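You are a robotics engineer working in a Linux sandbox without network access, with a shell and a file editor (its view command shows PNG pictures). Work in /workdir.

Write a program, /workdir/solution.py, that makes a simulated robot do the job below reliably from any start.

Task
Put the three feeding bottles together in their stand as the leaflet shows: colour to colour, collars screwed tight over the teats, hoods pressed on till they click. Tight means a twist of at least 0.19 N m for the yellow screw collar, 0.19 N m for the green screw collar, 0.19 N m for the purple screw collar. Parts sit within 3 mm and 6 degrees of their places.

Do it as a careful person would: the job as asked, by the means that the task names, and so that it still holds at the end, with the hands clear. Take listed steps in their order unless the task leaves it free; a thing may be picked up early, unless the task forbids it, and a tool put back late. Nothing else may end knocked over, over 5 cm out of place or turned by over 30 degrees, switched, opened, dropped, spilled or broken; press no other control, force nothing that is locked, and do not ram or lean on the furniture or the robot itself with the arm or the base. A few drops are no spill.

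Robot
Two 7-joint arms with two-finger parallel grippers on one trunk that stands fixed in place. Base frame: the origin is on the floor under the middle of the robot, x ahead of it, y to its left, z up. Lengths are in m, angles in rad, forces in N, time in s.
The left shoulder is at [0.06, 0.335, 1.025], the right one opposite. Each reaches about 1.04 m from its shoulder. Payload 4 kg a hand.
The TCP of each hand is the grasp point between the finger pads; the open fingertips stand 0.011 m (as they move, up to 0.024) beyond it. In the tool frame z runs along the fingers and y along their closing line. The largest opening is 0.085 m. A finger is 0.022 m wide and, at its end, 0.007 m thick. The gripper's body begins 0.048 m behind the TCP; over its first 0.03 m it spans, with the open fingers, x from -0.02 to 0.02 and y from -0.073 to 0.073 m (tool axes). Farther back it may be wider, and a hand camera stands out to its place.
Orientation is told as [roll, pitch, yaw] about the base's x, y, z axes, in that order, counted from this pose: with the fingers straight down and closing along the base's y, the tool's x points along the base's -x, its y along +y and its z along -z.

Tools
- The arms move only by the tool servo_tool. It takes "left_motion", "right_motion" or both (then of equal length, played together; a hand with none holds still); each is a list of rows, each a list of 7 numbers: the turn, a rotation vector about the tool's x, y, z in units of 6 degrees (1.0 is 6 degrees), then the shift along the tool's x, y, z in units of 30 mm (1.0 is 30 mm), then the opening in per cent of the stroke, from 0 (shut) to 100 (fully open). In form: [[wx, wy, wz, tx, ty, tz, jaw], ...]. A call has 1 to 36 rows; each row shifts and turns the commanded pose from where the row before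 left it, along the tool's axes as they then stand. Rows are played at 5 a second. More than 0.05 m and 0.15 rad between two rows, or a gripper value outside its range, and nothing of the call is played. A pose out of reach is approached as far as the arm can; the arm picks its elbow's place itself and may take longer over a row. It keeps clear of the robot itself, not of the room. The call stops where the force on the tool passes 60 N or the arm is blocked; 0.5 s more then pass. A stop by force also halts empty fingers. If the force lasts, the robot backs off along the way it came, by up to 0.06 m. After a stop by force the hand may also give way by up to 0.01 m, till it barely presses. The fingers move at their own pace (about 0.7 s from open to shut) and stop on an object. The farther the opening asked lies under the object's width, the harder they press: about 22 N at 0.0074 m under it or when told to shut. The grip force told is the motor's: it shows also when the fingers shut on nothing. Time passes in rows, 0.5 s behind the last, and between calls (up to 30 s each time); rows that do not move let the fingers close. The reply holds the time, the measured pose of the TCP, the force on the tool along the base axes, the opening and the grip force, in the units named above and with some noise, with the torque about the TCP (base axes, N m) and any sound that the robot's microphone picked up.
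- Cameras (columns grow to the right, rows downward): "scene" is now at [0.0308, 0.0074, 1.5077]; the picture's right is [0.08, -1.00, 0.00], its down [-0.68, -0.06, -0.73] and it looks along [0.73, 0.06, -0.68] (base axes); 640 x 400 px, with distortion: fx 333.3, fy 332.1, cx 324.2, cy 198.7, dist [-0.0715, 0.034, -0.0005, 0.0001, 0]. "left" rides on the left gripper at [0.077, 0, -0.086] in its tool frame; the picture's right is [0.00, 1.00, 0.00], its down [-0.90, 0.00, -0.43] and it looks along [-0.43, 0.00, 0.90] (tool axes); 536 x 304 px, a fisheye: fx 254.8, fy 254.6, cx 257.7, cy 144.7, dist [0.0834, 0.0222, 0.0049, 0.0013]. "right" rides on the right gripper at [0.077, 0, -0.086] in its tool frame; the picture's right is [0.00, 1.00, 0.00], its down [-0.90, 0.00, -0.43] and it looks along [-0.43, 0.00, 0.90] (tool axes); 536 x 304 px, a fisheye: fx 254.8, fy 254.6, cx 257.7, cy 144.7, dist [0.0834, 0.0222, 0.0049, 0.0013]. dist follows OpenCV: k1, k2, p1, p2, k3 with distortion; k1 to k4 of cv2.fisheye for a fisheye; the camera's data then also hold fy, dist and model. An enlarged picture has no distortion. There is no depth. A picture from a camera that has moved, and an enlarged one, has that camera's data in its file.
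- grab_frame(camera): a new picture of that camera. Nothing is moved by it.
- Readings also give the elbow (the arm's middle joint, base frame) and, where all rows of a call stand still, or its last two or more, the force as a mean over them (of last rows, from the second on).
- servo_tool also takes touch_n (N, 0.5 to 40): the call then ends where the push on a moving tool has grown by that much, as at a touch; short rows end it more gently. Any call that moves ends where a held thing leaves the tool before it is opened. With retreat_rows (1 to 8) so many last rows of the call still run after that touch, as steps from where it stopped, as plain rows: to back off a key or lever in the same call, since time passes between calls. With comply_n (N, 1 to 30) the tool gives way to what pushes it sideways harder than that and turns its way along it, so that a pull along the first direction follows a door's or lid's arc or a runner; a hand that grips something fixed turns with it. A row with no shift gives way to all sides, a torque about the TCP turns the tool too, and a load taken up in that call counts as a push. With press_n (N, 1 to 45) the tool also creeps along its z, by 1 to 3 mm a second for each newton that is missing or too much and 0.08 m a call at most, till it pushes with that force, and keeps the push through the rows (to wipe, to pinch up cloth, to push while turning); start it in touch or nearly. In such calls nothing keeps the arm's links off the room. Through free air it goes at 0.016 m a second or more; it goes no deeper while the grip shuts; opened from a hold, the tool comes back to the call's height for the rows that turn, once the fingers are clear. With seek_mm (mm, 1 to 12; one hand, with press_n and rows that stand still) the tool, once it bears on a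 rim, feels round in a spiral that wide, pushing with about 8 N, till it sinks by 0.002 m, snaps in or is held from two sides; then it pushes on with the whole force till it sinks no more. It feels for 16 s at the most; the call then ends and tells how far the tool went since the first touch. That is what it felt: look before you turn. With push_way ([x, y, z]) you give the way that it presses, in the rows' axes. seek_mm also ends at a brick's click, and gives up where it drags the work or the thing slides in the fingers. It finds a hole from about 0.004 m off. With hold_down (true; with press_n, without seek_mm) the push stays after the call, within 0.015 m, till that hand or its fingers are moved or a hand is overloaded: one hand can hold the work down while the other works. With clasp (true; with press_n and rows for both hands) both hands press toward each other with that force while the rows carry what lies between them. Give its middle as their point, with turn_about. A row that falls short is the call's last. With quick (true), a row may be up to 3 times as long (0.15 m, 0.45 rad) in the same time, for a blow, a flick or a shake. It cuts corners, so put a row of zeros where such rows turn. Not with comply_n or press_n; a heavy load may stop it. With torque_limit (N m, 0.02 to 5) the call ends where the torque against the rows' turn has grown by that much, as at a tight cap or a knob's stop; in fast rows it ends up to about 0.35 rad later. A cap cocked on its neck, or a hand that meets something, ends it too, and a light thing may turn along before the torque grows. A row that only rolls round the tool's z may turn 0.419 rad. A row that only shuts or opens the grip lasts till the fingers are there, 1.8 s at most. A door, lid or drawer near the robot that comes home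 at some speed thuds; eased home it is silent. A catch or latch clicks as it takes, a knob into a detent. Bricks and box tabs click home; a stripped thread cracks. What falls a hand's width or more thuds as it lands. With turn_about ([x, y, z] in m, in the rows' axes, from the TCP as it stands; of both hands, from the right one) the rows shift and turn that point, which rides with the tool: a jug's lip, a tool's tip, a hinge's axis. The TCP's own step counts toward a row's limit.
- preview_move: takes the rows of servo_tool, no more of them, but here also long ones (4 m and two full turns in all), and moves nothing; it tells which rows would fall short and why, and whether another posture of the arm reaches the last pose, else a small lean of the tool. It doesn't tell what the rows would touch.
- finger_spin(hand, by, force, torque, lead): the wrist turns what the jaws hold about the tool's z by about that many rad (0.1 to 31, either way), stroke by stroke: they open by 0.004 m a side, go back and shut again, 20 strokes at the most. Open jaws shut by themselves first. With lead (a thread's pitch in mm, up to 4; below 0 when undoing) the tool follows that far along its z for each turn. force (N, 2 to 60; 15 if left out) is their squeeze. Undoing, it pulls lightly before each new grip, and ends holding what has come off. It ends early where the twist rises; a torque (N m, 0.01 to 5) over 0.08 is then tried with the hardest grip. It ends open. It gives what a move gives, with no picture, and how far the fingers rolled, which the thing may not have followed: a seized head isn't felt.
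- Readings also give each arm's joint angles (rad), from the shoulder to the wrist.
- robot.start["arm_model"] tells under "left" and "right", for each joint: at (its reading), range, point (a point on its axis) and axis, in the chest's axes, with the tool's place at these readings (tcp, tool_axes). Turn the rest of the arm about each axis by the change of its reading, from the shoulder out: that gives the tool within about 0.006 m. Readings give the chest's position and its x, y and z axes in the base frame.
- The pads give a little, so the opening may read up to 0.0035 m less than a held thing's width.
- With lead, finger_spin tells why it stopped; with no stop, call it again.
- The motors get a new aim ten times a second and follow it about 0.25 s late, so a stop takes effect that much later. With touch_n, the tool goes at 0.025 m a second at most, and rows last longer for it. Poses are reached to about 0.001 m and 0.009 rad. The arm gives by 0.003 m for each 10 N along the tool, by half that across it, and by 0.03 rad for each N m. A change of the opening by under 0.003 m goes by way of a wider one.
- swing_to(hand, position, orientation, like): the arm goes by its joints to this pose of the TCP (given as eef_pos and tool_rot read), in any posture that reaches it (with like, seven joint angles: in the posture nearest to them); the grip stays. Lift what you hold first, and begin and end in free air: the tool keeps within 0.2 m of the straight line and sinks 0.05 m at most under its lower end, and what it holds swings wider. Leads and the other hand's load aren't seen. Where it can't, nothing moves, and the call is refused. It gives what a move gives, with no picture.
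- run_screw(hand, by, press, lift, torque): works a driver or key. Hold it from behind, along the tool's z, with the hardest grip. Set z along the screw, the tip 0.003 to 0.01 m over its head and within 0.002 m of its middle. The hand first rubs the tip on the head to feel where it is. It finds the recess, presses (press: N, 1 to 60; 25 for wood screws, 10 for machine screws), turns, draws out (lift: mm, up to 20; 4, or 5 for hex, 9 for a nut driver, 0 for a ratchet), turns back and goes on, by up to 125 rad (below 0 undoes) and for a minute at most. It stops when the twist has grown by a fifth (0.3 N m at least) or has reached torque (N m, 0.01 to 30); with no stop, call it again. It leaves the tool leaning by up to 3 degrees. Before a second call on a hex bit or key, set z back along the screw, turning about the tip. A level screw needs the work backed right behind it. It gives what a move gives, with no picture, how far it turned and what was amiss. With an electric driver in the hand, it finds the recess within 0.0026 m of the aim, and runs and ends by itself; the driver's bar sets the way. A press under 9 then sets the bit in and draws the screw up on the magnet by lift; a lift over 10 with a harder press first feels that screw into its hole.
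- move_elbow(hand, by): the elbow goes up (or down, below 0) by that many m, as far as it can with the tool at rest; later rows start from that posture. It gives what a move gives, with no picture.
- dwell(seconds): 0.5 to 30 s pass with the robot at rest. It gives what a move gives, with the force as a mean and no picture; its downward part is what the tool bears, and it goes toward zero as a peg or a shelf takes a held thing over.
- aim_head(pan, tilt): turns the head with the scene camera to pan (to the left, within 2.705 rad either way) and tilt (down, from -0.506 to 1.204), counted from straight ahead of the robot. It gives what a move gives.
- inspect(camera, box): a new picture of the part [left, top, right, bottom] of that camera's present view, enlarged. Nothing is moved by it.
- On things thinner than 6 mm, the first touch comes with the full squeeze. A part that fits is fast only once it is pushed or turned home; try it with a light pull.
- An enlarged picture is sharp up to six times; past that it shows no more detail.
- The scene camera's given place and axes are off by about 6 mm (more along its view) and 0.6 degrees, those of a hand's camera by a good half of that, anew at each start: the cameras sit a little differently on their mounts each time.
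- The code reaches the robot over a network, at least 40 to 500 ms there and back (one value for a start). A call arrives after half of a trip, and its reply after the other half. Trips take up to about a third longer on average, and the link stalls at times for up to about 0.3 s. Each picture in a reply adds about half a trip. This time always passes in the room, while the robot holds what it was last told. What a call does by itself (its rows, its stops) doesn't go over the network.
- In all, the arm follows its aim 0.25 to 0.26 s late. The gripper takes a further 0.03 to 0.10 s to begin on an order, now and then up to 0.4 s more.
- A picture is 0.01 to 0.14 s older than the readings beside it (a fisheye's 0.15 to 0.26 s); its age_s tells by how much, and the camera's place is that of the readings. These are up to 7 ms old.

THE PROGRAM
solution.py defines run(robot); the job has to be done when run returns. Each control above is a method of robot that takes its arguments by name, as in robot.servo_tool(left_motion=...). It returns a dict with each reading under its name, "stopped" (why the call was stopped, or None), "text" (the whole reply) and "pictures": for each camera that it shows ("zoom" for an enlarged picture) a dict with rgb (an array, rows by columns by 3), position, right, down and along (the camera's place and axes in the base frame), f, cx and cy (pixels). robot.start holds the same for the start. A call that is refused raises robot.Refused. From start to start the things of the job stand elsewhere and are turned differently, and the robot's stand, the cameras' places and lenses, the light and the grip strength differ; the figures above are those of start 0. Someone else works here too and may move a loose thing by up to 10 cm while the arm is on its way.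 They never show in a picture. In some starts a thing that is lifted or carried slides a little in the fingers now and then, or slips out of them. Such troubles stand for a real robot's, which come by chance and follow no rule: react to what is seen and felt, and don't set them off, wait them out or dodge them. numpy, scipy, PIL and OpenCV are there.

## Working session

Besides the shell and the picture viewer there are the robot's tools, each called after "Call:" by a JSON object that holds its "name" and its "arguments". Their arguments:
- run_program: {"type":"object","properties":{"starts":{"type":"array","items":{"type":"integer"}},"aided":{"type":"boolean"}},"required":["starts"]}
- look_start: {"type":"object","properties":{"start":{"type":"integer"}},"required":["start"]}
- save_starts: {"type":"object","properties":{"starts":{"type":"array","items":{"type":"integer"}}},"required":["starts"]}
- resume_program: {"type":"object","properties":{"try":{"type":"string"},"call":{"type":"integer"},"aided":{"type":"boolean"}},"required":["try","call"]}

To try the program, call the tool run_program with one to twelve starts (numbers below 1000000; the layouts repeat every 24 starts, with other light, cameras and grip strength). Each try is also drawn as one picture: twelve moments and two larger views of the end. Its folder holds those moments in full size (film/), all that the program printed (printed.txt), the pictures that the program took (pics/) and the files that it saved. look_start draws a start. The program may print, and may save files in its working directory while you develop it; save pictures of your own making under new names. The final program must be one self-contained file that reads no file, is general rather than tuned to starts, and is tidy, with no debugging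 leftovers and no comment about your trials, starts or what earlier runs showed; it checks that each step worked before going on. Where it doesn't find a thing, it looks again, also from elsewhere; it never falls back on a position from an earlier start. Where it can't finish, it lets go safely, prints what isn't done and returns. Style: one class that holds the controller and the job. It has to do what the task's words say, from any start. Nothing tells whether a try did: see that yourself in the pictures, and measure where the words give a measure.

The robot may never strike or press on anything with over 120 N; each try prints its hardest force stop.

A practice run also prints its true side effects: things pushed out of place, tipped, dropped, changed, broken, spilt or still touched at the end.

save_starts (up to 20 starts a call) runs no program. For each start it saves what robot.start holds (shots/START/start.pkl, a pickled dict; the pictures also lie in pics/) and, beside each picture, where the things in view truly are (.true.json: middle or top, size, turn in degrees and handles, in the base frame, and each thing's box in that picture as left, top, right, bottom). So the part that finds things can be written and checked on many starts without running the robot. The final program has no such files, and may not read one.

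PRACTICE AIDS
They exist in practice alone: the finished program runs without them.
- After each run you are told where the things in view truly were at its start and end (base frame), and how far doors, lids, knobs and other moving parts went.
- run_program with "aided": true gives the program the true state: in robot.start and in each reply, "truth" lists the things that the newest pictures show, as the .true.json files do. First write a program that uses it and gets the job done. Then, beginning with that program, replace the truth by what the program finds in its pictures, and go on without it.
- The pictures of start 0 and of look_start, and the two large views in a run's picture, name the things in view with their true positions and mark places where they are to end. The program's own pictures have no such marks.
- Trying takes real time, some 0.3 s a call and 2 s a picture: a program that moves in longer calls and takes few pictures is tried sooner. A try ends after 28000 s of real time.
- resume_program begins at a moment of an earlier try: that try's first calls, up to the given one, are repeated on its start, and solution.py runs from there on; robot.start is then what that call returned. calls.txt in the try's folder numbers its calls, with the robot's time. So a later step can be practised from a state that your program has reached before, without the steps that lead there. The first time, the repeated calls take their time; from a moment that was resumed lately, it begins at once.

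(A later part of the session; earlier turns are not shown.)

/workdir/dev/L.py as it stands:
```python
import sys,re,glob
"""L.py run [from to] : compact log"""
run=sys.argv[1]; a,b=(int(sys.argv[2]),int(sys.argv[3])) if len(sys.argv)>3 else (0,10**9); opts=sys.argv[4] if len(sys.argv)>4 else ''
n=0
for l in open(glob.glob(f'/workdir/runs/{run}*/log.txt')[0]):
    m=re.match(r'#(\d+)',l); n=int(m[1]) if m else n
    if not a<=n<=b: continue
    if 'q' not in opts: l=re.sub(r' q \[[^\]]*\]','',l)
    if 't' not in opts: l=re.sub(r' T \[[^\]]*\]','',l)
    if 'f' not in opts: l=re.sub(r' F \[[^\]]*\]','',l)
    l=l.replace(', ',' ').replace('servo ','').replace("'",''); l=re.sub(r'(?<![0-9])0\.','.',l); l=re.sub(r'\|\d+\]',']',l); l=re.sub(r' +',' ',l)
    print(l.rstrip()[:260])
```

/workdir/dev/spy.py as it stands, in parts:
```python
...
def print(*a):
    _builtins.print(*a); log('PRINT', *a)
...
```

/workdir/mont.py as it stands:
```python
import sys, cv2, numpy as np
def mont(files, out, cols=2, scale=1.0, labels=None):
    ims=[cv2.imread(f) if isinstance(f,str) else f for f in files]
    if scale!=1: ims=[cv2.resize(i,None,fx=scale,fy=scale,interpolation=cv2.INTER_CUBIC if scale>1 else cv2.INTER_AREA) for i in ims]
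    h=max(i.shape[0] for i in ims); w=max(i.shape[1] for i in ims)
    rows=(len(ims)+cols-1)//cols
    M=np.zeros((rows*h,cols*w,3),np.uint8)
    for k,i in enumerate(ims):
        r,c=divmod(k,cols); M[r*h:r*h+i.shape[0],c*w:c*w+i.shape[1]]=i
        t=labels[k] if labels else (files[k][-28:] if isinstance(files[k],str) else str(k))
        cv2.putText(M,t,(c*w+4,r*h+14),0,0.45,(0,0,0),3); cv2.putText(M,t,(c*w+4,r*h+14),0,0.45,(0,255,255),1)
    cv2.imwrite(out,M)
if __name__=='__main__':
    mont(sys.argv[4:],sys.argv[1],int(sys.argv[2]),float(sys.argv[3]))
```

```bash
cd /workdir; for r in 0 8 19 1; do echo start $r; grep -h "NOTE stroke" runs/018_start$r/log.txt | awk '{if($3==0)printf "\n"; printf "%s ", $5}' | cut -c1-200; echo; done; n=$(grep -B1 -m1 "NOTE stroke 0" runs/018_start8/log.txt | head -1 | sed 's/#\([0-9]*\).*/\1/'); python3 dev/L.py 018_start8 $((n-22)) $((n+45)) tf | cut -c1-230
```

```text
start 0

0.030 -0.010 0.041 0.009 0.040 -0.230 -0.390 -0.239 -0.271 -0.221 -0.350 -0.200 -0.279 -0.170 
-0.340 -0.180 -0.279 -0.271 -0.240 -0.330 -0.370 -0.231 -0.340 -0.219 -0.249 -0.209 -0.360 -0.288 
-0.200 -0.181 -0.119 -0.149 -0.180 -0.111 -0.350 -0.231 -0.250 -0.290 -0.271 -0.230 -0.280 -0.270 
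0.032 0.050 -0.009 0.051 0.010 -0.230 -0.160 -0.250 -0.119 -0.229 -0.239 -0.140 -0.311 -0.189 
-0.249 -0.180 -0.071 -0.310 -0.310 -0.330 -0.260 -0.290 -0.270 -0.199 -0.120 -0.170 -0.170 -0.340 
-0.189 -0.249 -0.188 -0.169 -0.230 -0.240 -0.159 -0.271 -0.280 -0.269 -0.340 -0.328 -0.272 -0.172 
0.004 0.011 0.009 0.001 0.042 -0.211 -0.281 -0.170 -0.280 -0.320 -0.280 -0.382 -0.302 -0.199 
-0.260 -0.310 -0.069 -0.070 -0.130 -0.221 -0.310 -0.220 -0.200 -0.280 -0.182 -0.199 -0.220 -0.230 
-0.189 -0.360 -0.040 -0.181 -0.300 -0.080 -0.330 -0.219 -0.061 -0.320 -0.180 -0.320 -0.130 -0.220 

start 8

0.069 0.051 0.019 0.021 0.039 -0.260 -0.361 -0.260 -0.220 -0.250 -0.239 -0.170 -0.179 -0.149 
-0.090 -0.269 -0.120 -0.150 -0.140 -0.220 -0.200 -0.219 -0.169 -0.060 -0.199 -0.170 -0.260 -0.201 
-0.298 -0.278 -0.170 -0.210 -0.239 -0.230 -0.270 -0.330 -0.290 -0.360 -0.311 -0.209 -0.340 -0.290 
0.040 0.029 0.009 -0.010 0.030 -0.160 -0.190 -0.210 -0.140 -0.310 -0.131 -0.140 -0.119 -0.180 
-0.050 -0.150 -0.170 -0.078 -0.189 -0.069 -0.160 -0.130 -0.320 -0.359 -0.209 -0.261 -0.250 -0.309 
-0.279 -0.200 -0.320 -0.161 -0.349 -0.310 -0.221 -0.160 -0.180 -0.270 -0.240 -0.110 -0.361 -0.200 
-0.035 0.052 0.032 0.021 0.061 -0.150 -0.351 -0.249 -0.190 -0.072 -0.319 -0.120 -0.131 -0.302 -0.211 -0.280 

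start 19

0.032 0.052 0.011 0.063 0.008 -0.211 -0.270 -0.290 -0.100 -0.300 -0.180 -0.110 -0.178 -0.200 
-0.192 -0.260 -0.260 -0.271 -0.280 -0.360 -0.160 -0.351 -0.291 -0.181 -0.221 -0.190 -0.161 -0.191 -0.161 -0.331 -0.261 -0.208 -0.150 -0.341 
-0.260 -0.381 -0.290 -0.150 -0.190 -0.291 -0.281 -0.108 -0.158 -0.119 -0.275 -0.288 -0.129 -0.261 -0.182 -0.142 -0.308 -0.297 -0.161 -0.070 
0.010 0.016 -0.002 0.030 0.082 0.031 -0.161 -0.114 -0.133 -0.228 -0.289 -0.363 -0.131 -0.292 -0.310 -0.191 -0.300 -0.102 
-0.323 0.009 -0.231 -0.393 -0.036 -0.331 -0.087 -0.193 -0.089 -0.223 -0.360 -0.210 -0.233 -0.109 -0.225 -0.142 -0.220 -0.251 -0.291 -0.094 -0.259 -0.134 -0.232 -0.201 
-0.210 -0.339 -0.230 -0.162 -0.070 -0.070 -0.088 -0.121 -0.312 -0.127 -0.140 -0.261 -0.171 -0.148 -0.312 -0.230 -0.100 -0.122 -0.140 -0.270 -0.329 -0.251 -0.142 -0.279 
0.001 0.053 0.041 0.015 0.023 0.041 -0.201 -0.174 -0.131 -0.134 -0.190 -0.352 -0.292 -0.280 -0.224 -0.370 -0.290 -0.312 
-0.300 -0.311 -0.282 -0.211 -0.190 -0.154 -0.321 -0.313 -0.210 -0.251 -0.344 -0.274 -0.141 -0.231 -0.125 -0.068 -0.281 -0.153 -0.310 -0.089 
-0.266 -0.152 -0.355 -0.139 -0.261 -0.038 -0.122 -0.210 -0.100 -0.130 -0.100 -0.171 -0.205 -0.280 -0.262 -0.216 -0.123 -0.159 -0.171 -0.348 

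start 1

0.014 0.046 0.007 0.063 -0.035 -0.031 0.019 0.028 0.035 -0.042 0.011 0.008 0.028 -0.075 -0.036 -0.002 -0.164 -0.228 0.035 -0.059 -0.330 -0.018 -0.252 -0.270 -0.191 -0.065 -0.336 -0.108 -0.077 -0.331 -
-0.281 -0.173 -0.051 -0.009 -0.127 -0.231 -0.061 -0.189 -0.362 -0.360 -0.341 -0.077 -0.278 -0.179 -0.337 -0.047 -0.004 -0.292 -0.230 -0.211 -0.249 0.008 -0.034 -0.122 -0.308 -0.176 -0.251 -0.028 
0.033 -0.295 -0.205 -0.336 -0.161 -0.038 -0.274 0.021 -0.237 -0.231 0.010 -0.231 -0.136 -0.284 -0.292 -0.160 -0.050 -0.314 -0.289 -0.090 -0.022 -0.068 -0.190 -0.247 -0.180 -0.117 -0.034 0.036 -0.131 -
-0.005 0.063 0.040 0.008 0.004 -0.020 -0.005 0.023 0.042 0.014 -0.006 0.024 0.063 -0.339 -0.125 -0.096 -0.058 -0.202 -0.072 -0.282 -0.332 -0.151 -0.199 -0.172 -0.169 -0.248 -0.290 -0.093 -0.037 -0.311
0.021 -0.244 0.032 -0.214 -0.058 -0.182 -0.210 -0.191 -0.342 -0.271 -0.251 -0.302 -0.282 -0.246 -0.398 -0.331 -0.240 -0.265 -0.308 -0.300 -0.096 -0.292 -0.182 -0.146 -0.267 -0.040 -0.058 -0.145 -0.238
-0.159 -0.326 0.010 -0.118 -0.070 -0.219 -0.351 -0.081 -0.045 -0.231 -0.192 -0.020 -0.352 -0.159 -0.253 -0.141 -0.271 -0.110 -0.110 -0.173 -0.269 -0.281 -0.218 -0.109 -0.038 -0.122 -0.212 -0.317 -0.30
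0.053 0.041 -0.018 -0.014 -0.019 -0.301 -0.301 -0.214 -0.180 -0.311 -0.028 -0.199 -0.300 -0.241 -0.151 -0.282 
-0.360 -0.270 -0.320 -0.320 -0.309 -0.291 -0.140 -0.260 -0.140 -0.310 -0.229 -0.129 -0.140 -0.140 -0.098 -0.220 -0.290 -0.070 

#345 inspect {camera: right box: [172 117 343 288]}
GRIP collar [.2 .1 .9] tilt 0 expected .1
#346 [556.5] r n=1 [.5245 -.0603 1.0288] h40.7 l.0 r-.1 F [-.2 .0 .2] T [-.01 .01 .0] o .068 g .0
#347 [557.8] r n=4 [.524 -.0598 1.0592] h40.8 l.1 r-.1 F [.1 -.5 -.4] T [-.04 .02 -.04] o .068 g .1
#348 [559.0] r n=3 [.5239 -.0609 1.1205] h40.7 l.2 r.4 F [.0 -1.7 .2] T [-.02 .01 -.03] o .068 g .1
#349 [560.6] r n=5 [.486 -.0921 1.1191] h40.7 l.0 r-.1 F [.7 -.7 -.6] T [.0 .01 -.02] o .068 g .1
#350 inspect {camera: right box: [197 4 321 129]}
LOCATE collar purple [ .525 -.06 1.0075] [ .2388 .0206 -.8997] tilt 0 yaw -59.0
#351 [567.0] r n=14 [.3402 -.6303 1.2199] h-30.3 l-.3 r-.2 F [.9 1.0 .3] T [-.01 .01 -.01] o .068 g .1
#352 [570.0] r n=8 [.4789 -.3298 1.1995] h.4 l5.3 r.3 F [.2 -.7 -.5] T [-.01 .0 .01] o .0741 g .0
#353 [580.0] swing r n=0 [.4458 .1312 1.1798] h-11.9 l78.2 r.2 F [.2 -.2 -.3] T [.0 -.01 .02] o .0741 g .0 {position: [.446 .132 1.18] orientation: [.0 1.361 2.932] like: [1.402 .628 -.0 1.338 -1.78 -1.527 1.176]}
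#354 [582.0] r n=3 [.4462 .1333 1.0773] h-12.0 l77.6 r-.3 F [-.4 -.4 -.6] T [.01 .03 -.02] o .0741 g .0
#355 [586.8] r n=8 [.4471 .1314 .986] h-11.9 l78.1 r-.0 F [.9 -.4 -.7] T [.0 .04 .02] o .0741 g .0 {touch_n: 4}
#356 inspect {camera: right box: [129 24 385 280]}
LOCATE bottle yellow [.521 .116 .908] [. . .] tilt 0 yaw 43.0
#357 [590.2] r n=4 [.5135 .1168 .9711] h-12.1 l78.1 r.0 F [-.3 .1 .0] T [-.03 -.01 .0] o .0741 g .0 {touch_n: 3}
#358 [591.2] r n=2 [.5137 .1182 .9724] h-12.0 l78.1 r-.0 F [.4 .4 .0] T [-.03 -.01 -.04] o .0741 g .0 {touch_n: 4}
#359 [592.8] r n=1 [.513 .1182 .9725] h-12.0 l78.1 r-.0 F [.4 .8 .4] T [.01 .0 .03] o .0547 g 30.3
#360 [597.6] l n=17 [.5212 .1167 1.1203] h34.7 l.0 r.0 F [.8 .8 .9] T [-.03 -.01 .0] o .0688 g .2
#361 inspect {camera: left box: [200 73 315 188]}
LOCATE collar yellow [.521 .117 1.0075] [. 1. .] tilt 0 yaw 145.0
#362 [602.0] l n=6 [.5205 .1167 1.0322] h34.7 l.0 r.0 F [-.6 -.3 .3] T [.06 -.01 .01] o .0688 g .1 {touch_n: 4}
#363 [603.1] l n=2 [.5207 .1176 1.0235] h34.7 l.0 r.0 F [-.3 .3 1.0] T [.01 .0 -.01] o .0688 g .1 {touch_n: 4}
#364 [605.2] dwell l n=0 [.5207 .1174 1.0237] h34.7 l.0 r.0 F [.5 .1 -.1] T [-.01 -.01 .0] o .0688 g .1 {seconds: 1.5}
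#364 [605.2] dwell r n=0 [.513 .1182 .9725] h-12.0 l78.1 r-.0 F [-.4 -.2 .2] T [-.01 -.03 -.01] o .0547 g 30.0 {seconds: 1.5}
#365 [606.8] l n=1 [.5206 .1166 1.0243] h34.6 l.0 r.2 F [3.2 -2.1 .1] T [-.03 -.03 .0] o .0562 g 30.4
#366 [610.2] l n=14 [.5212 .1173 1.0235] h-65.6 l.1 r.2 F [-.3 -2.2 4.4] T [-.05 .02 .02] o .0562 g 30.7 {torque_limit: .3 press_n: 5 push_way: [.0 .0 1.0]}
#367 [612.3] dwell l n=0 [.5213 .1173 1.0234] h-65.6 l.1 r.2 F [.2 -2.7 3.7] T [-.04 -.02 .07] o .0562 g 30.6 {seconds: 1.5}
#367 [612.3] dwell r n=0 [.5128 .1187 .9728] h-12.1 l78.1 r.0 F [-.5 .8 .4] T [-.03 .02 -.05] o .0547 g 30.5 {seconds: 1.5}
NOTE stroke 0 twist .069
#368 [613.7] l n=1 [.5212 .1173 1.0235] h-65.6 l.0 r.2 F [.5 -.2 .1] T [.02 -.01 -.01] o .0683 g .0
#369 [617.0] l n=14 [.5207 .1176 1.0206] h34.6 l.0 r-.2 F [-.1 .2 .6] T [.02 -.01 -.01] o .0683 g .1
#370 [618.0] l n=2 [.5216 .1168 1.0241] h34.4 l.0 r-.2 F [-.4 .0 -.3] T [-.02 -.02 .03] o .0688 g .2 {touch_n: 4}
#371 [620.1] dwell l n=0 [.5216 .1169 1.0241] h34.4 l.0 r-.2 F [-.3 .5 .0] T [.0 .01 -.01] o .0688 g .2 {seconds: 1.5}
#371 [620.1] dwell r n=0 [.5132 .1183 .9725] h-12.0 l78.1 r-.0 F [-.1 .0 .0] T [-.02 -.02 .06] o .0547 g 30.0 {seconds: 1.5}
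#372 [621.7] l n=1 [.5215 .1169 1.0241] h34.8 l.1 r-.1 F [.8 .4 .3] T [-.01 .01 .01] o .0547 g 30.1
#373 [625.2] l n=14 [.5213 .1161 1.0232] h-65.5 l.1 r-.2 F [1.6 -.7 5.1] T [-.12 -.09 .07] o .0547 g 30.4 {torque_limit: .3 press_n: 5 push_way: [.0 .0 1.0]}
#374 [627.3] dwell l n=0 [.5213 .1161 1.0232] h-65.7 l.1 r-.2 F [1.3 -.3 4.7] T [-.1 -.08 .04] o .0547 g 30.9 {seconds: 1.5}
#374 [627.3] dwell r n=0 [.5128 .1183 .9724] h-12.0 l78.1 r-.2 F [-1.0 .4 .1] T [.11 -.02 -.06] o .0547 g 30.4 {seconds: 1.5}
NOTE stroke 1 twist .051
#375 [628.6] l n=1 [.5215 .1162 1.0233] h-65.7 l.2 r-.1 F [-.3 .9 .2] T [-.01 .02 .02] o .0686 g .2
#376 [632.0] l n=14 [.5207 .1176 1.0202] h34.8 l-.1 r-.3 F [.7 -.1 -.1] T [-.03 .07 -.03] o .0686 g .1
#377 [633.0] l n=2 [.5202 .1176 1.0234] h34.8 l-.1 r-.3 F [-.3 .1 -.8] T [.05 -.01 -.03] o .0686 g .1 {touch_n: 4}
#378 [635.0] dwell l n=0 [.5203 .1176 1.0233] h34.8 l-.1 r-.3 F [-.2 -.8 .2] T [.0 -.03 .01] o .0686 g .1 {seconds: 1.5}
#378 [635.0] dwell r n=0 [.5132 .1183 .9725] h-12.0 l78.1 r-.0 F [.9 -1.1 -1.1] T [-.02 -.01 -.02] o .0547 g 30.5 {seconds: 1.5}
#379 [636.5] l n=1 [.5203 .1171 1.0239] h34.8 l-.1 r.1 F [1.1 -1.2 .3] T [-.03 -.04 -.01] o .056 g 30.5
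#380 [639.9] l n=14 [.5213 .1169 1.0228] h-65.5 l-.3 r-.1 F [-.6 .9 6.4] T [-.1 -.05 .0] o .056 g 30.7 {torque_limit: .3 press_n: 5 push_way: [.0 .0 1.0]}
#381 [641.9] dwell l n=0 [.5213 .1169 1.0227] h-65.5 l-.3 r-.1 F [1.2 -.4 5.4] T [-.1 -.07 .03] o .056 g 30.9 {seconds: 1.5}
#381 [641.9] dwell r n=0 [.5128 .1182 .9724] h-12.0 l78.1 r-.1 F [.2 .5 .4] T [.11 .04 -.04] o .0547 g 30.6 {seconds: 1.5}
NOTE stroke 2 twist .019
#382 [643.3] l n=1 [.5211 .1169 1.0228] h-65.5 l-.3 r-.1 F [.3 -.7 1.8] T [-.05 -.01 -.03] o .069 g .0
#383 [646.7] l n=14 [.5214 .1172 1.0198] h34.5 l-.1 r.1 F [-.3 -1.2 .7] T [.0 .0 .01] o .069 g .2
#384 [647.6] l n=2 [.5208 .1174 1.0238] h34.3 l-.1 r.1 F [-.7 .1 -.1] T [.03 -.03 .0] o .069 g .1 {touch_n: 4}
#385 [649.7] dwell l n=0 [.5208 .1175 1.0237] h34.3 l-.1 r.1 F [.4 -.4 .2] T [.01 -.02 .03] o .069 g .0 {seconds: 1.5}
#385 [649.7] dwell r n=0 [.513 .1183 .9727] h-12.0 l78.1 r-.0 F [-.9 .2 .1] T [.04 -.01 -.03] o .0547 g 30.3 {seconds: 1.5}
#386 [651.4] l n=1 [.5207 .117 1.0242] h34.7 l-.1 r.3 F [1.3 -1.4 -.3] T [-.08 -.06 .06] o .055 g 30.3
#387 [654.7] l n=14 [.5209 .1168 1.0233] h-65.7 l-.1 r.1 F [2.0 -3.6 5.4] T [-.09 .03 .05] o .055 g 30.6 {torque_limit: .3 press_n: 5 push_way: [.0 .0 1.0]}
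#388 [656.8] dwell l n=0 [.5209 .1168 1.0233] h-65.7 l-.1 r.1 F [1.1 -3.1 4.0] T [-.07 .03 .05] o .055 g 30.4 {seconds: 1.5}
#388 [656.8] dwell r n=0 [.5126 .1185 .9725] h-12.1 l78.2 r-.0 F [-.1 1.6 .7] T [.02 -.05 -.02] o .0547 g 30.4 {seconds: 1.5}
NOTE stroke 3 twist .021
#389 [658.2] l n=1 [.5209 .1169 1.0234] h-65.7 l.0 r.1 F [.5 .3 -.2] T [.05 .01 -.03] o .0681 g .1
#390 [661.5] l n=14 [.5211 .1168 1.0205] h34.8 l-.1 r-.3 F [.2 -.3 .4] T [.05 .01 -.02] o .0681 g .0
#391 [662.5] l n=2 [.5215 .1169 1.0231] h34.7 l.0 r-.3 F [.1 -.1 -.3] T [-.05 -.01 .01] o .0681 g .1 {touch_n: 4}
#392 [664.6] dwell l n=0 [.5215 .117 1.0229] h34.7 l.0 r-.3 F [-.1 .8 -.5] T [-.02 -.01 .0] o .0681 g .1 {seconds: 1.5}
#392 [664.6] dwell r n=0 [.5129 .1182 .9726] h-12.0 l78.1 r-.0 F [.5 .1 .2] T [.01 .01 .01] o .0547 g 30.6 {seconds: 1.5}
#393 [666.2] l n=1 [.5216 .1169 1.0232] h34.6 l.2 r-.1 F [.4 -1.1 .2] T [-.07 -.01 .01] o .0559 g 30.3
#394 [669.6] l n=14 [.5211 .117 1.0227] h-65.4 l-.2 r.0 F [.2 -4.0 .4] T [-.15 -.08 .04] o .0559 g 30.5 {torque_limit: .3}
#395 [671.6] dwell l n=0 [.5211 .1171 1.0227] h-65.4 l-.3 r.0 F [2.4 -3.9 -.1] T [-.12 -.1 .04] o .0559 g 30.7 {seconds: 1.5}
#395 [671.6] dwell r n=0 [.5124 .1187 .9726] h-12.1 l78.2 r.3 F [-2.4 2.9 -.6] T [-.17 -.01 -.02] o .0547 g 30.7 {seconds: 1.5}
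NOTE stroke 4 twist .039
#396 [673.5] l n=1 [.5212 .1171 1.0227] h-65.5 l-.3 r.0 F [-.9 .0 -.5] T [.04 .01 .02] o .0688 g .0
#397 [676.8] l n=14 [.5207 .1176 1.0232] h35.0 l-.2 r.3 F [-.3 .9 -.1] T [-.03 .03 .01] o .0688 g .1
#398 [677.8] l n=2 [.5207 .1175 1.0231] h34.9 l-.2 r.3 F [.0 .6 .0] T [.02 .02 .0] o .0688 g .0 {touch_n: 4}
#399 [679.9] dwell l n=0 [.5207 .1175 1.0231] h34.9 l-.2 r.3 F [.0 -.4 -.2] T [-.01 -.04 -.02] o .0688 g .1 {seconds: 1.5}
#399 [679.9] dwell r n=0 [.513 .1182 .9727] h-12.0 l78.1 r-.0 F [-.9 .1 -.1] T [.04 .03 .0] o .0547 g 30.7 {seconds: 1.5}
#400 [681.5] l n=1 [.5207 .1166 1.0238] h34.9 l.1 r.3 F [1.8 -2.4 1.4] T [-.11 -.05 .01] o .0549 g 31.3
#401 [683.3] l n=14 [.5211 .1168 1.0235] h-.4 l-.5 r.2 F [-.6 -.3 .0] T [-.03 .07 -.27] o .0549 g 30.5 {torque_limit: .3} stopped in row 6 (left hand): the torque grew by the amount asked; the commanded pose is n
#402 [685.4] dwell l n=0 [.5211 .1167 1.0235] h-.3 l-.5 r.2 F [-1.4 .5 -.3] T [.02 .06 -.28] o .0549 g 30.1 {seconds: 1.5}
#402 [685.4] dwell r n=0 [.5131 .1186 .9727] h-12.1 l78.1 r-.1 F [-.9 -.6 .1] T [-.01 -.03 .27] o .0547 g 30.5 {seconds: 1.5}
NOTE stroke 5 twist -.260
#403 [686.4] l n=1 [.5211 .1168 1.0235] h.2 l-.5 r.2 F [.0 .1 -.5] T [.0 .0 .01] o .0679 g .0
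#404 [687.9] l n=5 [.5213 .1165 1.0237] h34.5 l.2 r.3 F [.1 .4 .2] T [.02 .05 -.01] o .0685 g .2
#405 [688.9] l n=2 [.5207 .118 1.0232] h34.4 l.1 r.3 F [-.1 -.2 .6] T [.01 .01 -.01] o .0685 g .0 {touch_n: 4}
#406 [691.0] dwell l n=0 [.5207 .1179 1.0232] h34.4 l.1 r.3 F [-.3 -.2 -.4] T [.0 .01 .02] o .0685 g .0 {seconds: 1.5}
#406 [691.0] dwell r n=0 [.513 .1187 .9727] h-12.6 l78.0 r-.1 F [-.1 -.4 -.3] T [.01 .0 .0] o .0547 g 30.3 {seconds: 1.5}
#407 [692.6] l n=1 [.521 .1172 1.0237] h34.4 l.1 r.4 F [1.2 -1.0 4.2] T [-.05 -.04 .03] o .0558 g 30.1
#408 [693.6] l n=14 [.5213 .1173 1.0236] h30.1 l-.2 r.1 F [.6 -.3 .0] T [.03 .12 -.31] o .0557 g 29.8 {torque_limit: .3} stopped in row 2 (left hand): the torque grew by the amount asked; the commanded pose is n
#409 [695.6] dwell l n=0 [.5214 .1173 1.0237] h30.1 l-.2 r.1 F [.3 -.8 .1] T [.01 .09 -.34] o .0557 g 30.7 {seconds: 1.5}
#409 [695.6] dwell r n=0 [.5125 .1185 .9728] h-12.8 l78.0 r.0 F [.0 .2 .7] T [-.05 -.08 .36] o .0547 g 30.5 {seconds: 1.5}
NOTE stroke 6 twist -.361
#410 [696.6] l n=1 [.5214 .1173 1.0236] h30.6 l-.2 r.1 F [.5 .2 .3] T [.03 -.02 .01] o .0689 g .1
#411 [697.4] l n=1 [.521 .1168 1.0235] h34.5 l.3 r-.1 F [.3 -.8 .5] T [.01 -.05 -.01] o .0689 g .0
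#412 [699.4] dwell l n=0 [.5207 .1164 1.0237] h34.5 l.3 r-.1 F [.1 .2 .3] T [.0 -.02 -.02] o .0689 g .2 {seconds: 1.5}
#412 [699.4] dwell r n=0 [.5124 .1184 .9728] h-13.3 l77.9 r-.1 F [.3 .4 .4] T [-.02 .01 -.02] o .0547 g 30.0 {seconds: 1.5}
```

```bash
cd /workdir && grep -m1 "torque grew" runs/018_start8/calls.txt | cut -c1-400; grep -h -m1 -A0 "torque grew" runs/018_start8/log.txt | cut -c200-; grep -B4 REFUSED runs/018_start8/log.txt | cut -c1-330; for r in 0 8 19 1; do echo == $r; grep -hE "SLID|MOVED|LOST|DROP|not seen|reach|thud" runs/018_start$r/log.txt | cut -c1-200 | head -20; grep -h " g [1-9][0-9]" runs/018_start$r/log.txt | head -3 | grep -o " g [0-9.]*"; grep -c "'touch_n': 3" runs/018_start$r/log.txt;  grep -c swing runs/018_start$r/log.txt; done; head -c 600 runs/018_start8/calls.txt
```

```text
stopped in row 6 (left hand): the torque grew by the amount asked; the commanded pose is n 
#1152 inspect {'camera': 'right', 'box': [120, 0, 391, 253]}
LOCATE collar purple [ 0.525  -0.061   1.0035] [ 0.  0. -4.] tilt 0 yaw 119.0
#1153 [1972.2|2227] servo r n=1 [0.5212, -0.0682, 0.9716] h59.3 l78.2 r-0.2 F [0.1, 0.2, -0.7] T [0.01, 0.0, 0.02] o 0.074 g 0.1 q [-0.06, 0.7, -0.09, 2.33, 1.06, -1.26, -0.08]   
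#1154 [1974.7|2228] servo r n=10 [0.4931, -0.1299, 1.1802] h66.2 l77.9 r0.1 F [-0.6, 0.2, 0.5] T [-0.01, 0.02, -0.01] o 0.074 g 0.0 q [-0.29, 0.18, -0.05, 2.06, 1.64, -1.3, -0.93]   
#1155 swing_to REFUSED it found no way there; nothing moved
== 0
 g 22.0
 g 21.5
 g 21.7
23
19
== 8
MOVED purple bottle hood [ 0.602 -0.338  0.904] [ 0.605 -0.333  0.904] 0
 g 31.1
 g 30.8
 g 30.2
16
16
== 19
LOST teat None [0.664, 0.335, 0.926]
MOVED wide teat [0.646 0.4   0.904] [0.664 0.335 0.904] 0
GRIP collar [ 2.4  0.1 -0.3] tilt 0 expected 0.0 SLID
MOVED wide teat [0.66  0.128 1.012] [0.655 0.124 1.012] 0
 g 28.3
 g 28.6
 g 28.8
22
19
== 1
MOVED yellow feeding bottle [0.717 0.022 0.908] [0.72  0.031 0.908] 0
MOVED wide teat [ 0.575 -0.084  1.012] [ 0.576 -0.071  1.012] 0
MOVED wide teat [ 0.646 -0.034  1.012] [ 0.648 -0.019  1.012] 0
MOVED wide teat [0.719 0.017 1.012] [0.719 0.031 1.012] 0
GRIP hood [ 0.4 -0.5 -1.4] tilt 10 expected 10.4 SLID
 g 39.4
 g 39.8
 g 39.5
23
19
1 7.0 s servo_tool
2 14.1 s servo_tool
3 16.6 s servo_tool
4 18.4 s servo_tool
5 18.5 s grab_frame
6 20.5 s servo_tool
7 20.6 s grab_frame
8 22.6 s servo_tool
9 22.6 s grab_frame
10 25.1 s servo_tool
11 25.1 s inspect
12 27.7 s servo_tool
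13 27.8 s inspect
14 31.0 s servo_tool
15 31.1 s inspect
16 34.3 s servo_tool
17 34.4 s inspect
18 39.7 s servo_tool
19 43.5 s servo_tool
20 43.6 s grab_frame
21 45.6 s servo_tool
22 45.6 s grab_frame
23 47.6 s servo_tool
24 47.7 s grab_frame
25 49.7 s servo_tool
26 49.8 s grab_frame
27 54.1 s servo_tool
28 54.2 s inspect
29 56.8 s servo_tool
30 56.9 s inspec
```

View /workdir/runs/018_start1/film.png

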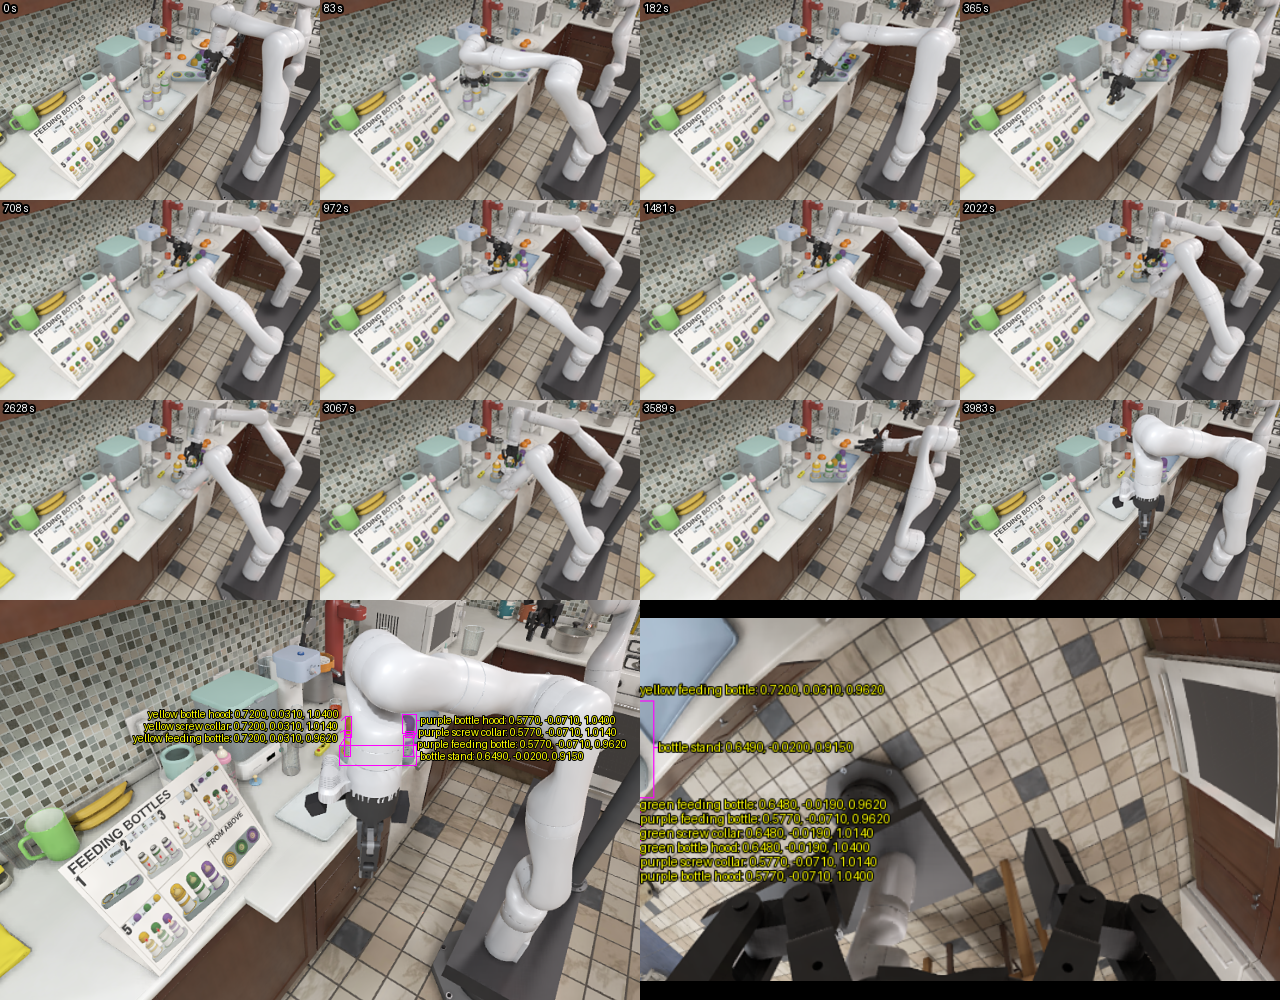

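```bash
cd /workdir && python3 - <<'E'
import json
last=None
for l in open('runs/018_start8/truth.jsonl'):
    d=json.loads(l)
    for t in d.get('truth',[]):
        if t['name']=='collar tray' and t['centre']!=last: last=t['centre']; print(d['n'],last,t['yaw'])
E
grep -n "NOTE FIT" runs/018_start8/log.txt | cut -c1-200 | tail -4; grep -h "swing" runs/018_start8/log.txt | cut -c1-70; python3 dev/L.py 018_start0 1330 1362 f | cut -c1-200; grep -rh "torque grew" runs/01[0-4]*/printed.txt | head -2 | cut -c1-500
```

```text
0 [0.558, -0.252, 0.906] -90.0
279 [0.56, -0.248, 0.906] -90.0
337:NOTE FIT yellow collar right cost 0.4 pick [ 0.5275 -0.3439  0.9273 -0.0191  0.2094] put [0.5195 0.1129 1.0313 1.1235 0.2094]
349:NOTE FIT yellow collar right cost 0.4 pick [ 0.5275 -0.3439  0.9273 -0.0191  0.2094] put [0.5195 0.1129 1.0313 1.1235 0.2094]
385:NOTE FIT green collar right cost 0.1 pick [ 0.5128 -0.1671  0.9265  0.7054  0.1047] put [0.5217 0.026  1.0305 0.6636 0.1047]
422:NOTE FIT purple collar right cost 0.0 pick [ 0.514  -0.252   0.9255  0.1808  0.    ] put [ 0.525  -0.06    1.0295  0.7086  0.    ]
#353 [580.0|536] swing r n=0 [0.4458, 0.1312, 1.1798] h-11.9 l78.2 r0.
#465 [781.2|783] swing r n=0 [0.4802, -0.3295, 1.2009] h0.0 l5.0 r-0.0
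#468 [798.9|793] swing r n=0 [0.4466, 0.132, 1.1806] h-11.9 l77.8 r0.0
#576 [965.9|989] swing r n=0 [0.4801, -0.3303, 1.1996] h0.1 l4.9 r-0.1
#579 [985.7|1001] swing r n=0 [0.4431, 0.1256, 1.1799] h-5.9 l77.9 r0.
#690 [1155.4|1226] swing r n=0 [0.4801, -0.3306, 1.2004] h0.3 l5.1 r0.
#693 [1172.2|1236] swing r n=0 [0.4467, 0.0263, 1.1803] h0.0 l78.2 r0.
#804 [1371.1|1482] swing r n=0 [0.4798, -0.3303, 1.1993] h-0.1 l5.0 r-
#807 [1388.5|1491] swing r n=0 [0.4453, 0.0272, 1.1802] h0.3 l78.0 r0.
#916 [1556.6|1711] swing r n=0 [0.4795, -0.3301, 1.2001] h0.2 l5.3 r0.
#919 [1573.6|1722] swing l n=0 [0.4456, 0.0274, 1.1796] h-0.1 l77.9 r0
#1030 [1742.5|1930] swing l n=0 [0.4803, 0.3302, 1.2] h-0.2 l4.9 r0.0 
#1033 [1768.2|1944] swing r n=0 [0.4935, -0.1291, 1.1796] h66.3 l78.0 
#1155 swing_to REFUSED it found no way there; nothing moved
PRINT  swing
    self.state = self.robot.swing_to(hand=hand, position=pose[:3].toli
#1330 inspect {camera: left box: [137 84 377 304]}
GRIP hood [-. -. .] tilt 1 expected .0
#1331 [2288.9] l n=3 [.7039 .1518 .9463] h-26.3 l6.6 r-.2 F [-.2 .6 -.5] o .0559 g 21.6
#1332 [2291.1] l n=8 [.7034 .1508 1.1182] h-26.2 l18.2 r.1 F [-.7 .6 -.8] o .0559 g 21.2
#1333 [2293.2] l n=7 [.5425 .1509 1.1177] h-20.9 l5.4 r.3 F [-1.1 .9 .3] o .0559 g 21.4
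#1334 inspect {camera: left box: [196 0 315 119]}
LOCATE collar yellow [.608 .125 1.0035] [ 1. -2. .] tilt 0 yaw 78.0
#1335 inspect {camera: left box: [137 84 377 304]}
GRIP hood [ .4 .4 -.1] tilt 1 expected 1.3
#1336 [2294.5] l n=2 [.6063 .1244 1.122] h-21.0 l6.3 r-.1 F [-.6 .5 -.2] o .0559 g 21.5
#1337 [2297.6] l n=5 [.6072 .1278 1.0713] h-20.5 l6.8 r-.3 F [.3 .8 -.7] o .0559 g 21.9 {touch_n: 4}
#1338 inspect {camera: left box: [137 84 377 304]}
GRIP hood [ .6 .2 -.4] tilt 1 expected .3
#1339 [2299.0] l n=3 [.6074 .1252 1.0581] h-20.5 l6.8 r-.3 F [.3 -.8 -.9] o .0559 g 21.6 {touch_n: 4}
#1340 [2300.0] l n=2 [.606 .1252 1.0541] h-20.5 l6.8 r-.3 F [.6 1.1 .5] o .0559 g 21.7 {touch_n: 4}
#1341 [2302.9] l n=10 [.606 .1252 1.043] h-20.4 l6.9 r-.0 F [-1.2 -.1 .6] o .0559 g 21.3 {touch_n: 3} stopped in row 10 (left hand): the force on the tool changed by as much as was asked; the [heard: 
#1342 inspect {camera: left box: [137 84 377 304]}
GRIP hood [-.3 -.1 -.8] tilt 1 expected .3
#1343 [2304.1] l n=1 [.606 .1255 1.0427] h-20.5 l6.8 r.0 F [.2 .1 -.1] o .0698 g .0
#1344 [2305.5] l n=4 [.6065 .1257 1.0731] h-20.5 l6.9 r.0 F [.6 .6 .2] o .0698 g .1
#1345 [2306.5] l n=2 [.6063 .1262 1.1202] h-20.5 l6.9 r.0 F [-.1 .6 .4] o .0698 g .2
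#1346 [2308.2] l n=5 [.5526 .146 1.1205] h-20.8 l4.7 r-.1 F [-.8 .3 -.4] o .0698 g .1
#1347 inspect {camera: left box: [171 0 345 174]}
LOCATE hood yellow [.608 .125 1.017] [ .5788 .3278 -.207 ] tilt 0 yaw 93.0
NOTE FIT green hood right cost .8 pick [ .6596 -.1517 .9314 .8243 .3142] put [.6048 .0325 1.0444 1.1208 .3142]
#1348 [2313.2] l n=13 [.3426 .6304 1.2153] h29.6 l.1 r.1 F [.0 .2 .9] o .0698 g .0
#1349 [2318.1] r n=18 [.5905 -.2279 1.1196] h47.0 l20.0 r.1 F [-1.1 -.2 -.3] o .0709 g .0
#1350 grab_frame {camera: right}
#1351 inspect {camera: right box: [207 16 304 113]}
LOCATE hood green [ .663 -.148 .904] [. . .] tilt 0 yaw -167.0
#1352 [2319.7] r n=3 [.6592 -.1519 1.1211] h47.2 l17.9 r.0 F [.7 -.3 .7] o .0709 g .0
#1353 [2326.2] r n=10 [.6602 -.151 .982] h47.3 l18.1 r.0 F [-.1 .5 -.5] o .0709 g .0 {touch_n: 4}
#1354 inspect {camera: right box: [166 86 348 268]}
LOCATE hood green [ .663 -.148 .904] [. . .] tilt 0 yaw -167.0
#1355 [2328.8] r n=6 [.6589 -.1516 .9405] h47.3 l18.1 r.0 F [-.5 .5 1.4] o .0709 g .1 {touch_n: 4}
#1356 [2330.0] r n=2 [.6598 -.1514 .932] h47.3 l18.1 r.0 F [-.5 .0 -.3] o .0709 g .1 {touch_n: 4}
#1357 [2331.7] r n=1 [.6599 -.1514 .9322] h47.3 l18.1 r.0 F [1.1 -.8 .3] o .0557 g 21.9
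#1358 inspect {camera: right box: [139 85 375 304]}
GRIP hood [ . -. .] tilt 0 expected .0
#1359 [2333.1] r n=3 [.6591 -.1507 .9525] h47.2 l18.1 r.0 F [.6 -.1 .5] o .0557 g 22.0
#1360 [2335.4] r n=8 [.6594 -.15 1.119] h47.3 l18.0 r.0 F [-.4 .3 -1.3] o .0557 g 21.8
#1361 [2337.4] r n=7 [.5642 -.0538 1.1211] h64.2 l20.3 r-.2 F [-.1 -.4 -.1] o .0557 g 21.6
#1362 inspect {camera: right box: [204 0 309 105]}
LOCATE collar green [.609 .037 1.0035] [2. . .] tilt 0 yaw -10.0
```

```bash
cd /workdir && python3 dev/L.py 018_start8 262 290 f | cut -c1-200; python3 mont.py view/b.png 4 0.8 $(ls runs/018_start8/pics/*.png | awk -F/ '{n=$4+0} n>=266 && n<=290'); grep -c . runs/018_start8/log.txt; grep -h -B3 -A12 "LOST" runs/018_start19/log.txt | cut -c1-120
```

```text
#262 grab_frame {camera: right}
#263 inspect {camera: right box: [220 56 296 132]}
LOCATE collar yellow [ .531 -.344 .9035] [. . .] tilt 0 yaw 81.0
#264 [433.8] r n=1 [.5281 -.3445 1.1192] h-1.1 l11.4 r.1 F [.1 -.1 -.4] o .0684 g .0
#265 [441.2] r n=12 [.528 -.3436 .9583] h-1.0 l12.2 r.2 F [-.4 -.2 .2] o .0684 g .0 {touch_n: 4}
#266 inspect {camera: right box: [181 100 334 252]}
LOCATE collar yellow [ .531 -.344 .9035] [. . .] tilt 0 yaw 81.0
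#267 [443.0] r n=4 [.5276 -.3434 .9354] h-1.0 l12.2 r.2 F [.4 .3 .0] o .0682 g .1 {touch_n: 4}
#268 [444.3] r n=2 [.5276 -.3436 .9301] h-1.1 l12.2 r.3 F [.1 .9 .7] o .0683 g .2 {touch_n: 4} stopped in row 2 (right hand): the force on the tool changed by as much as was asked; the
#269 [446.8] r n=9 [.5271 -.3441 1.1204] h-1.0 l12.3 r.2 F [-.7 -.4 .7] o .0683 g .0
NOTE FIT yellow collar right cost .4 pick [ .5275 -.3439 .9273 -.0191 .2094] put [.5195 .1129 1.0313 1.1235 .2094]
#270 [449.7] r n=4 [.4921 -.3436 1.1194] h-1.1 l10.0 r-.1 F [-.4 .2 -.4] o .0683 g .0
#271 grab_frame {camera: right}
#272 inspect {camera: right box: [219 55 295 132]}
LOCATE collar yellow [ .531 -.344 .9035] [. . .] tilt 0 yaw 81.0
#273 [450.7] r n=1 [.5284 -.343 1.1191] h-1.1 l11.6 r-.1 F [1.1 -.6 .3] o .0683 g .0
#274 [458.1] r n=12 [.5272 -.3442 .9584] h-1.1 l12.4 r-.1 F [.7 -.2 .1] o .0679 g .0 {touch_n: 4}
#275 inspect {camera: right box: [181 99 333 251]}
LOCATE collar yellow [ .531 -.344 .9035] [. . .] tilt 0 yaw 81.0
#276 [459.9] r n=4 [.5278 -.3445 .9357] h-1.1 l12.4 r-.1 F [.5 .0 -.6] o .0682 g .1 {touch_n: 4}
#277 [461.0] r n=2 [.5277 -.3436 .9297] h-1.2 l12.5 r.2 F [-.9 .1 3.7] o .0682 g .9 {touch_n: 4}
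#278 [462.5] r n=1 [.5286 -.3432 .9316] h-1.1 l12.8 r.3 F [.3 .0 6.9] o .0553 g 30.7
#279 inspect {camera: right box: [177 115 338 277]}
GRIP collar [ 1.2 .6 -.8] tilt 0 expected .0
#280 [463.8] r n=3 [.5274 -.3434 .9479] h-1.1 l12.5 r.0 F [.4 .6 -.4] o .0553 g 30.6
#281 [466.1] r n=9 [.5276 -.3429 1.1206] h-1.0 l12.4 r.0 F [.3 -.6 -.4] o .0553 g 30.6
#282 [469.1] r n=12 [.4896 .0466 1.1186] h64.3 l10.0 r.0 F [.5 -.6 -.4] o .0553 g 30.6
#283 inspect {camera: right box: [174 0 335 161]}
LOCATE teat None [.521 .116 1.012] [. . .] tilt 0 yaw -10.0
#284 inspect {camera: right box: [176 114 339 277]}
GRIP collar [. .2 .9] tilt 3 expected 2.8
#285 [470.3] r n=2 [.5198 .1133 1.1199] h64.3 l12.6 r.3 F [.1 1.0 -.2] o .0553 g 29.7
#286 [473.4] r n=5 [.5181 .1123 1.0673] h64.2 l12.8 r-.2 F [-.6 .1 -.9] o .0553 g 30.4 {touch_n: 4}
#287 inspect {camera: right box: [176 114 339 277]}
GRIP collar [.6 .1 .8] tilt 1 expected .4
#288 [474.8] r n=3 [.5197 .1128 1.0545] h64.2 l12.8 r-.2 F [.4 .1 .1] o .0553 g 30.3 {touch_n: 4}
#289 [475.8] r n=2 [.5196 .1127 1.0493] h64.4 l12.8 r-.2 F [.2 -.3 -1.0] o .0553 g 30.1 {touch_n: 4}
#290 [478.9] r n=13 [.5206 .1131 1.0355] h64.3 l12.8 r-.1 F [1.1 -1.1 .8] o .0553 g 30.6 {touch_n: 3} stopped in row 13 (right hand): the force on the tool changed by as much as was asked; the
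1598
#167 [324.5|288] servo l n=3 [0.6422, 0.3989, 1.1192] h6.5 l17.8 r0.2 F [0.2, -0.1, -0.3] T [-0.02, 0.01, -0.02] o 0.049
#168 [331.1|292] servo l n=10 [0.6422, 0.3995, 0.9842] h6.4 l18.3 r-0.2 F [0.4, 0.1, 0.9] T [0.03, 0.0, 0.0] o 0.0499 g 
#169 inspect {'camera': 'left', 'box': [170, 89, 345, 264]}
LOST teat None [0.664, 0.335, 0.926]
#170 grab_frame {'camera': 'left'}
MOVED wide teat [0.646 0.4   0.904] [0.664 0.335 0.904] 0
#171 [334.6|296] servo l n=8 [0.642, 0.3999, 1.1196] h6.4 l18.3 r-0.2 F [0.2, -0.5, -0.1] T [-0.01, -0.01, 0.01] o 0.049
NOTE FIT green teat left cost 0.5 pick [0.6601 0.335  0.938  0.     0.3142] put [ 0.6565  0.0417  1.046  -0.457   0.3142
#172 [338.6|300] servo l n=6 [0.5569, 0.3349, 1.1206] h-0.2 l20.0 r0.1 F [-0.6, 0.2, 0.3] T [0.0, -0.02, 0.02] o 0.0499 
#173 grab_frame {'camera': 'left'}
#174 inspect {'camera': 'left', 'box': [209, 18, 304, 113]}
LOCATE teat None [0.664 0.335 0.904] [0. 0. 0.] tilt 0 yaw 178.0
#175 [341.1|303] servo l n=3 [0.6613, 0.3352, 1.1195] h0.2 l17.8 r0.3 F [-0.2, 0.1, -0.3] T [0.01, 0.0, -0.01] o 0.0499 
#176 [347.7|306] servo l n=10 [0.659, 0.3351, 0.9855] h-0.2 l18.1 r-0.1 F [0.0, -1.2, -0.1] T [0.05, -0.01, -0.04] o 0.0
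#177 inspect {'camera': 'left', 'box': [171, 87, 344, 261]}
LOCATE teat None [0.664 0.335 0.904] [0. 0. 0.] tilt 0 yaw 178.0
```

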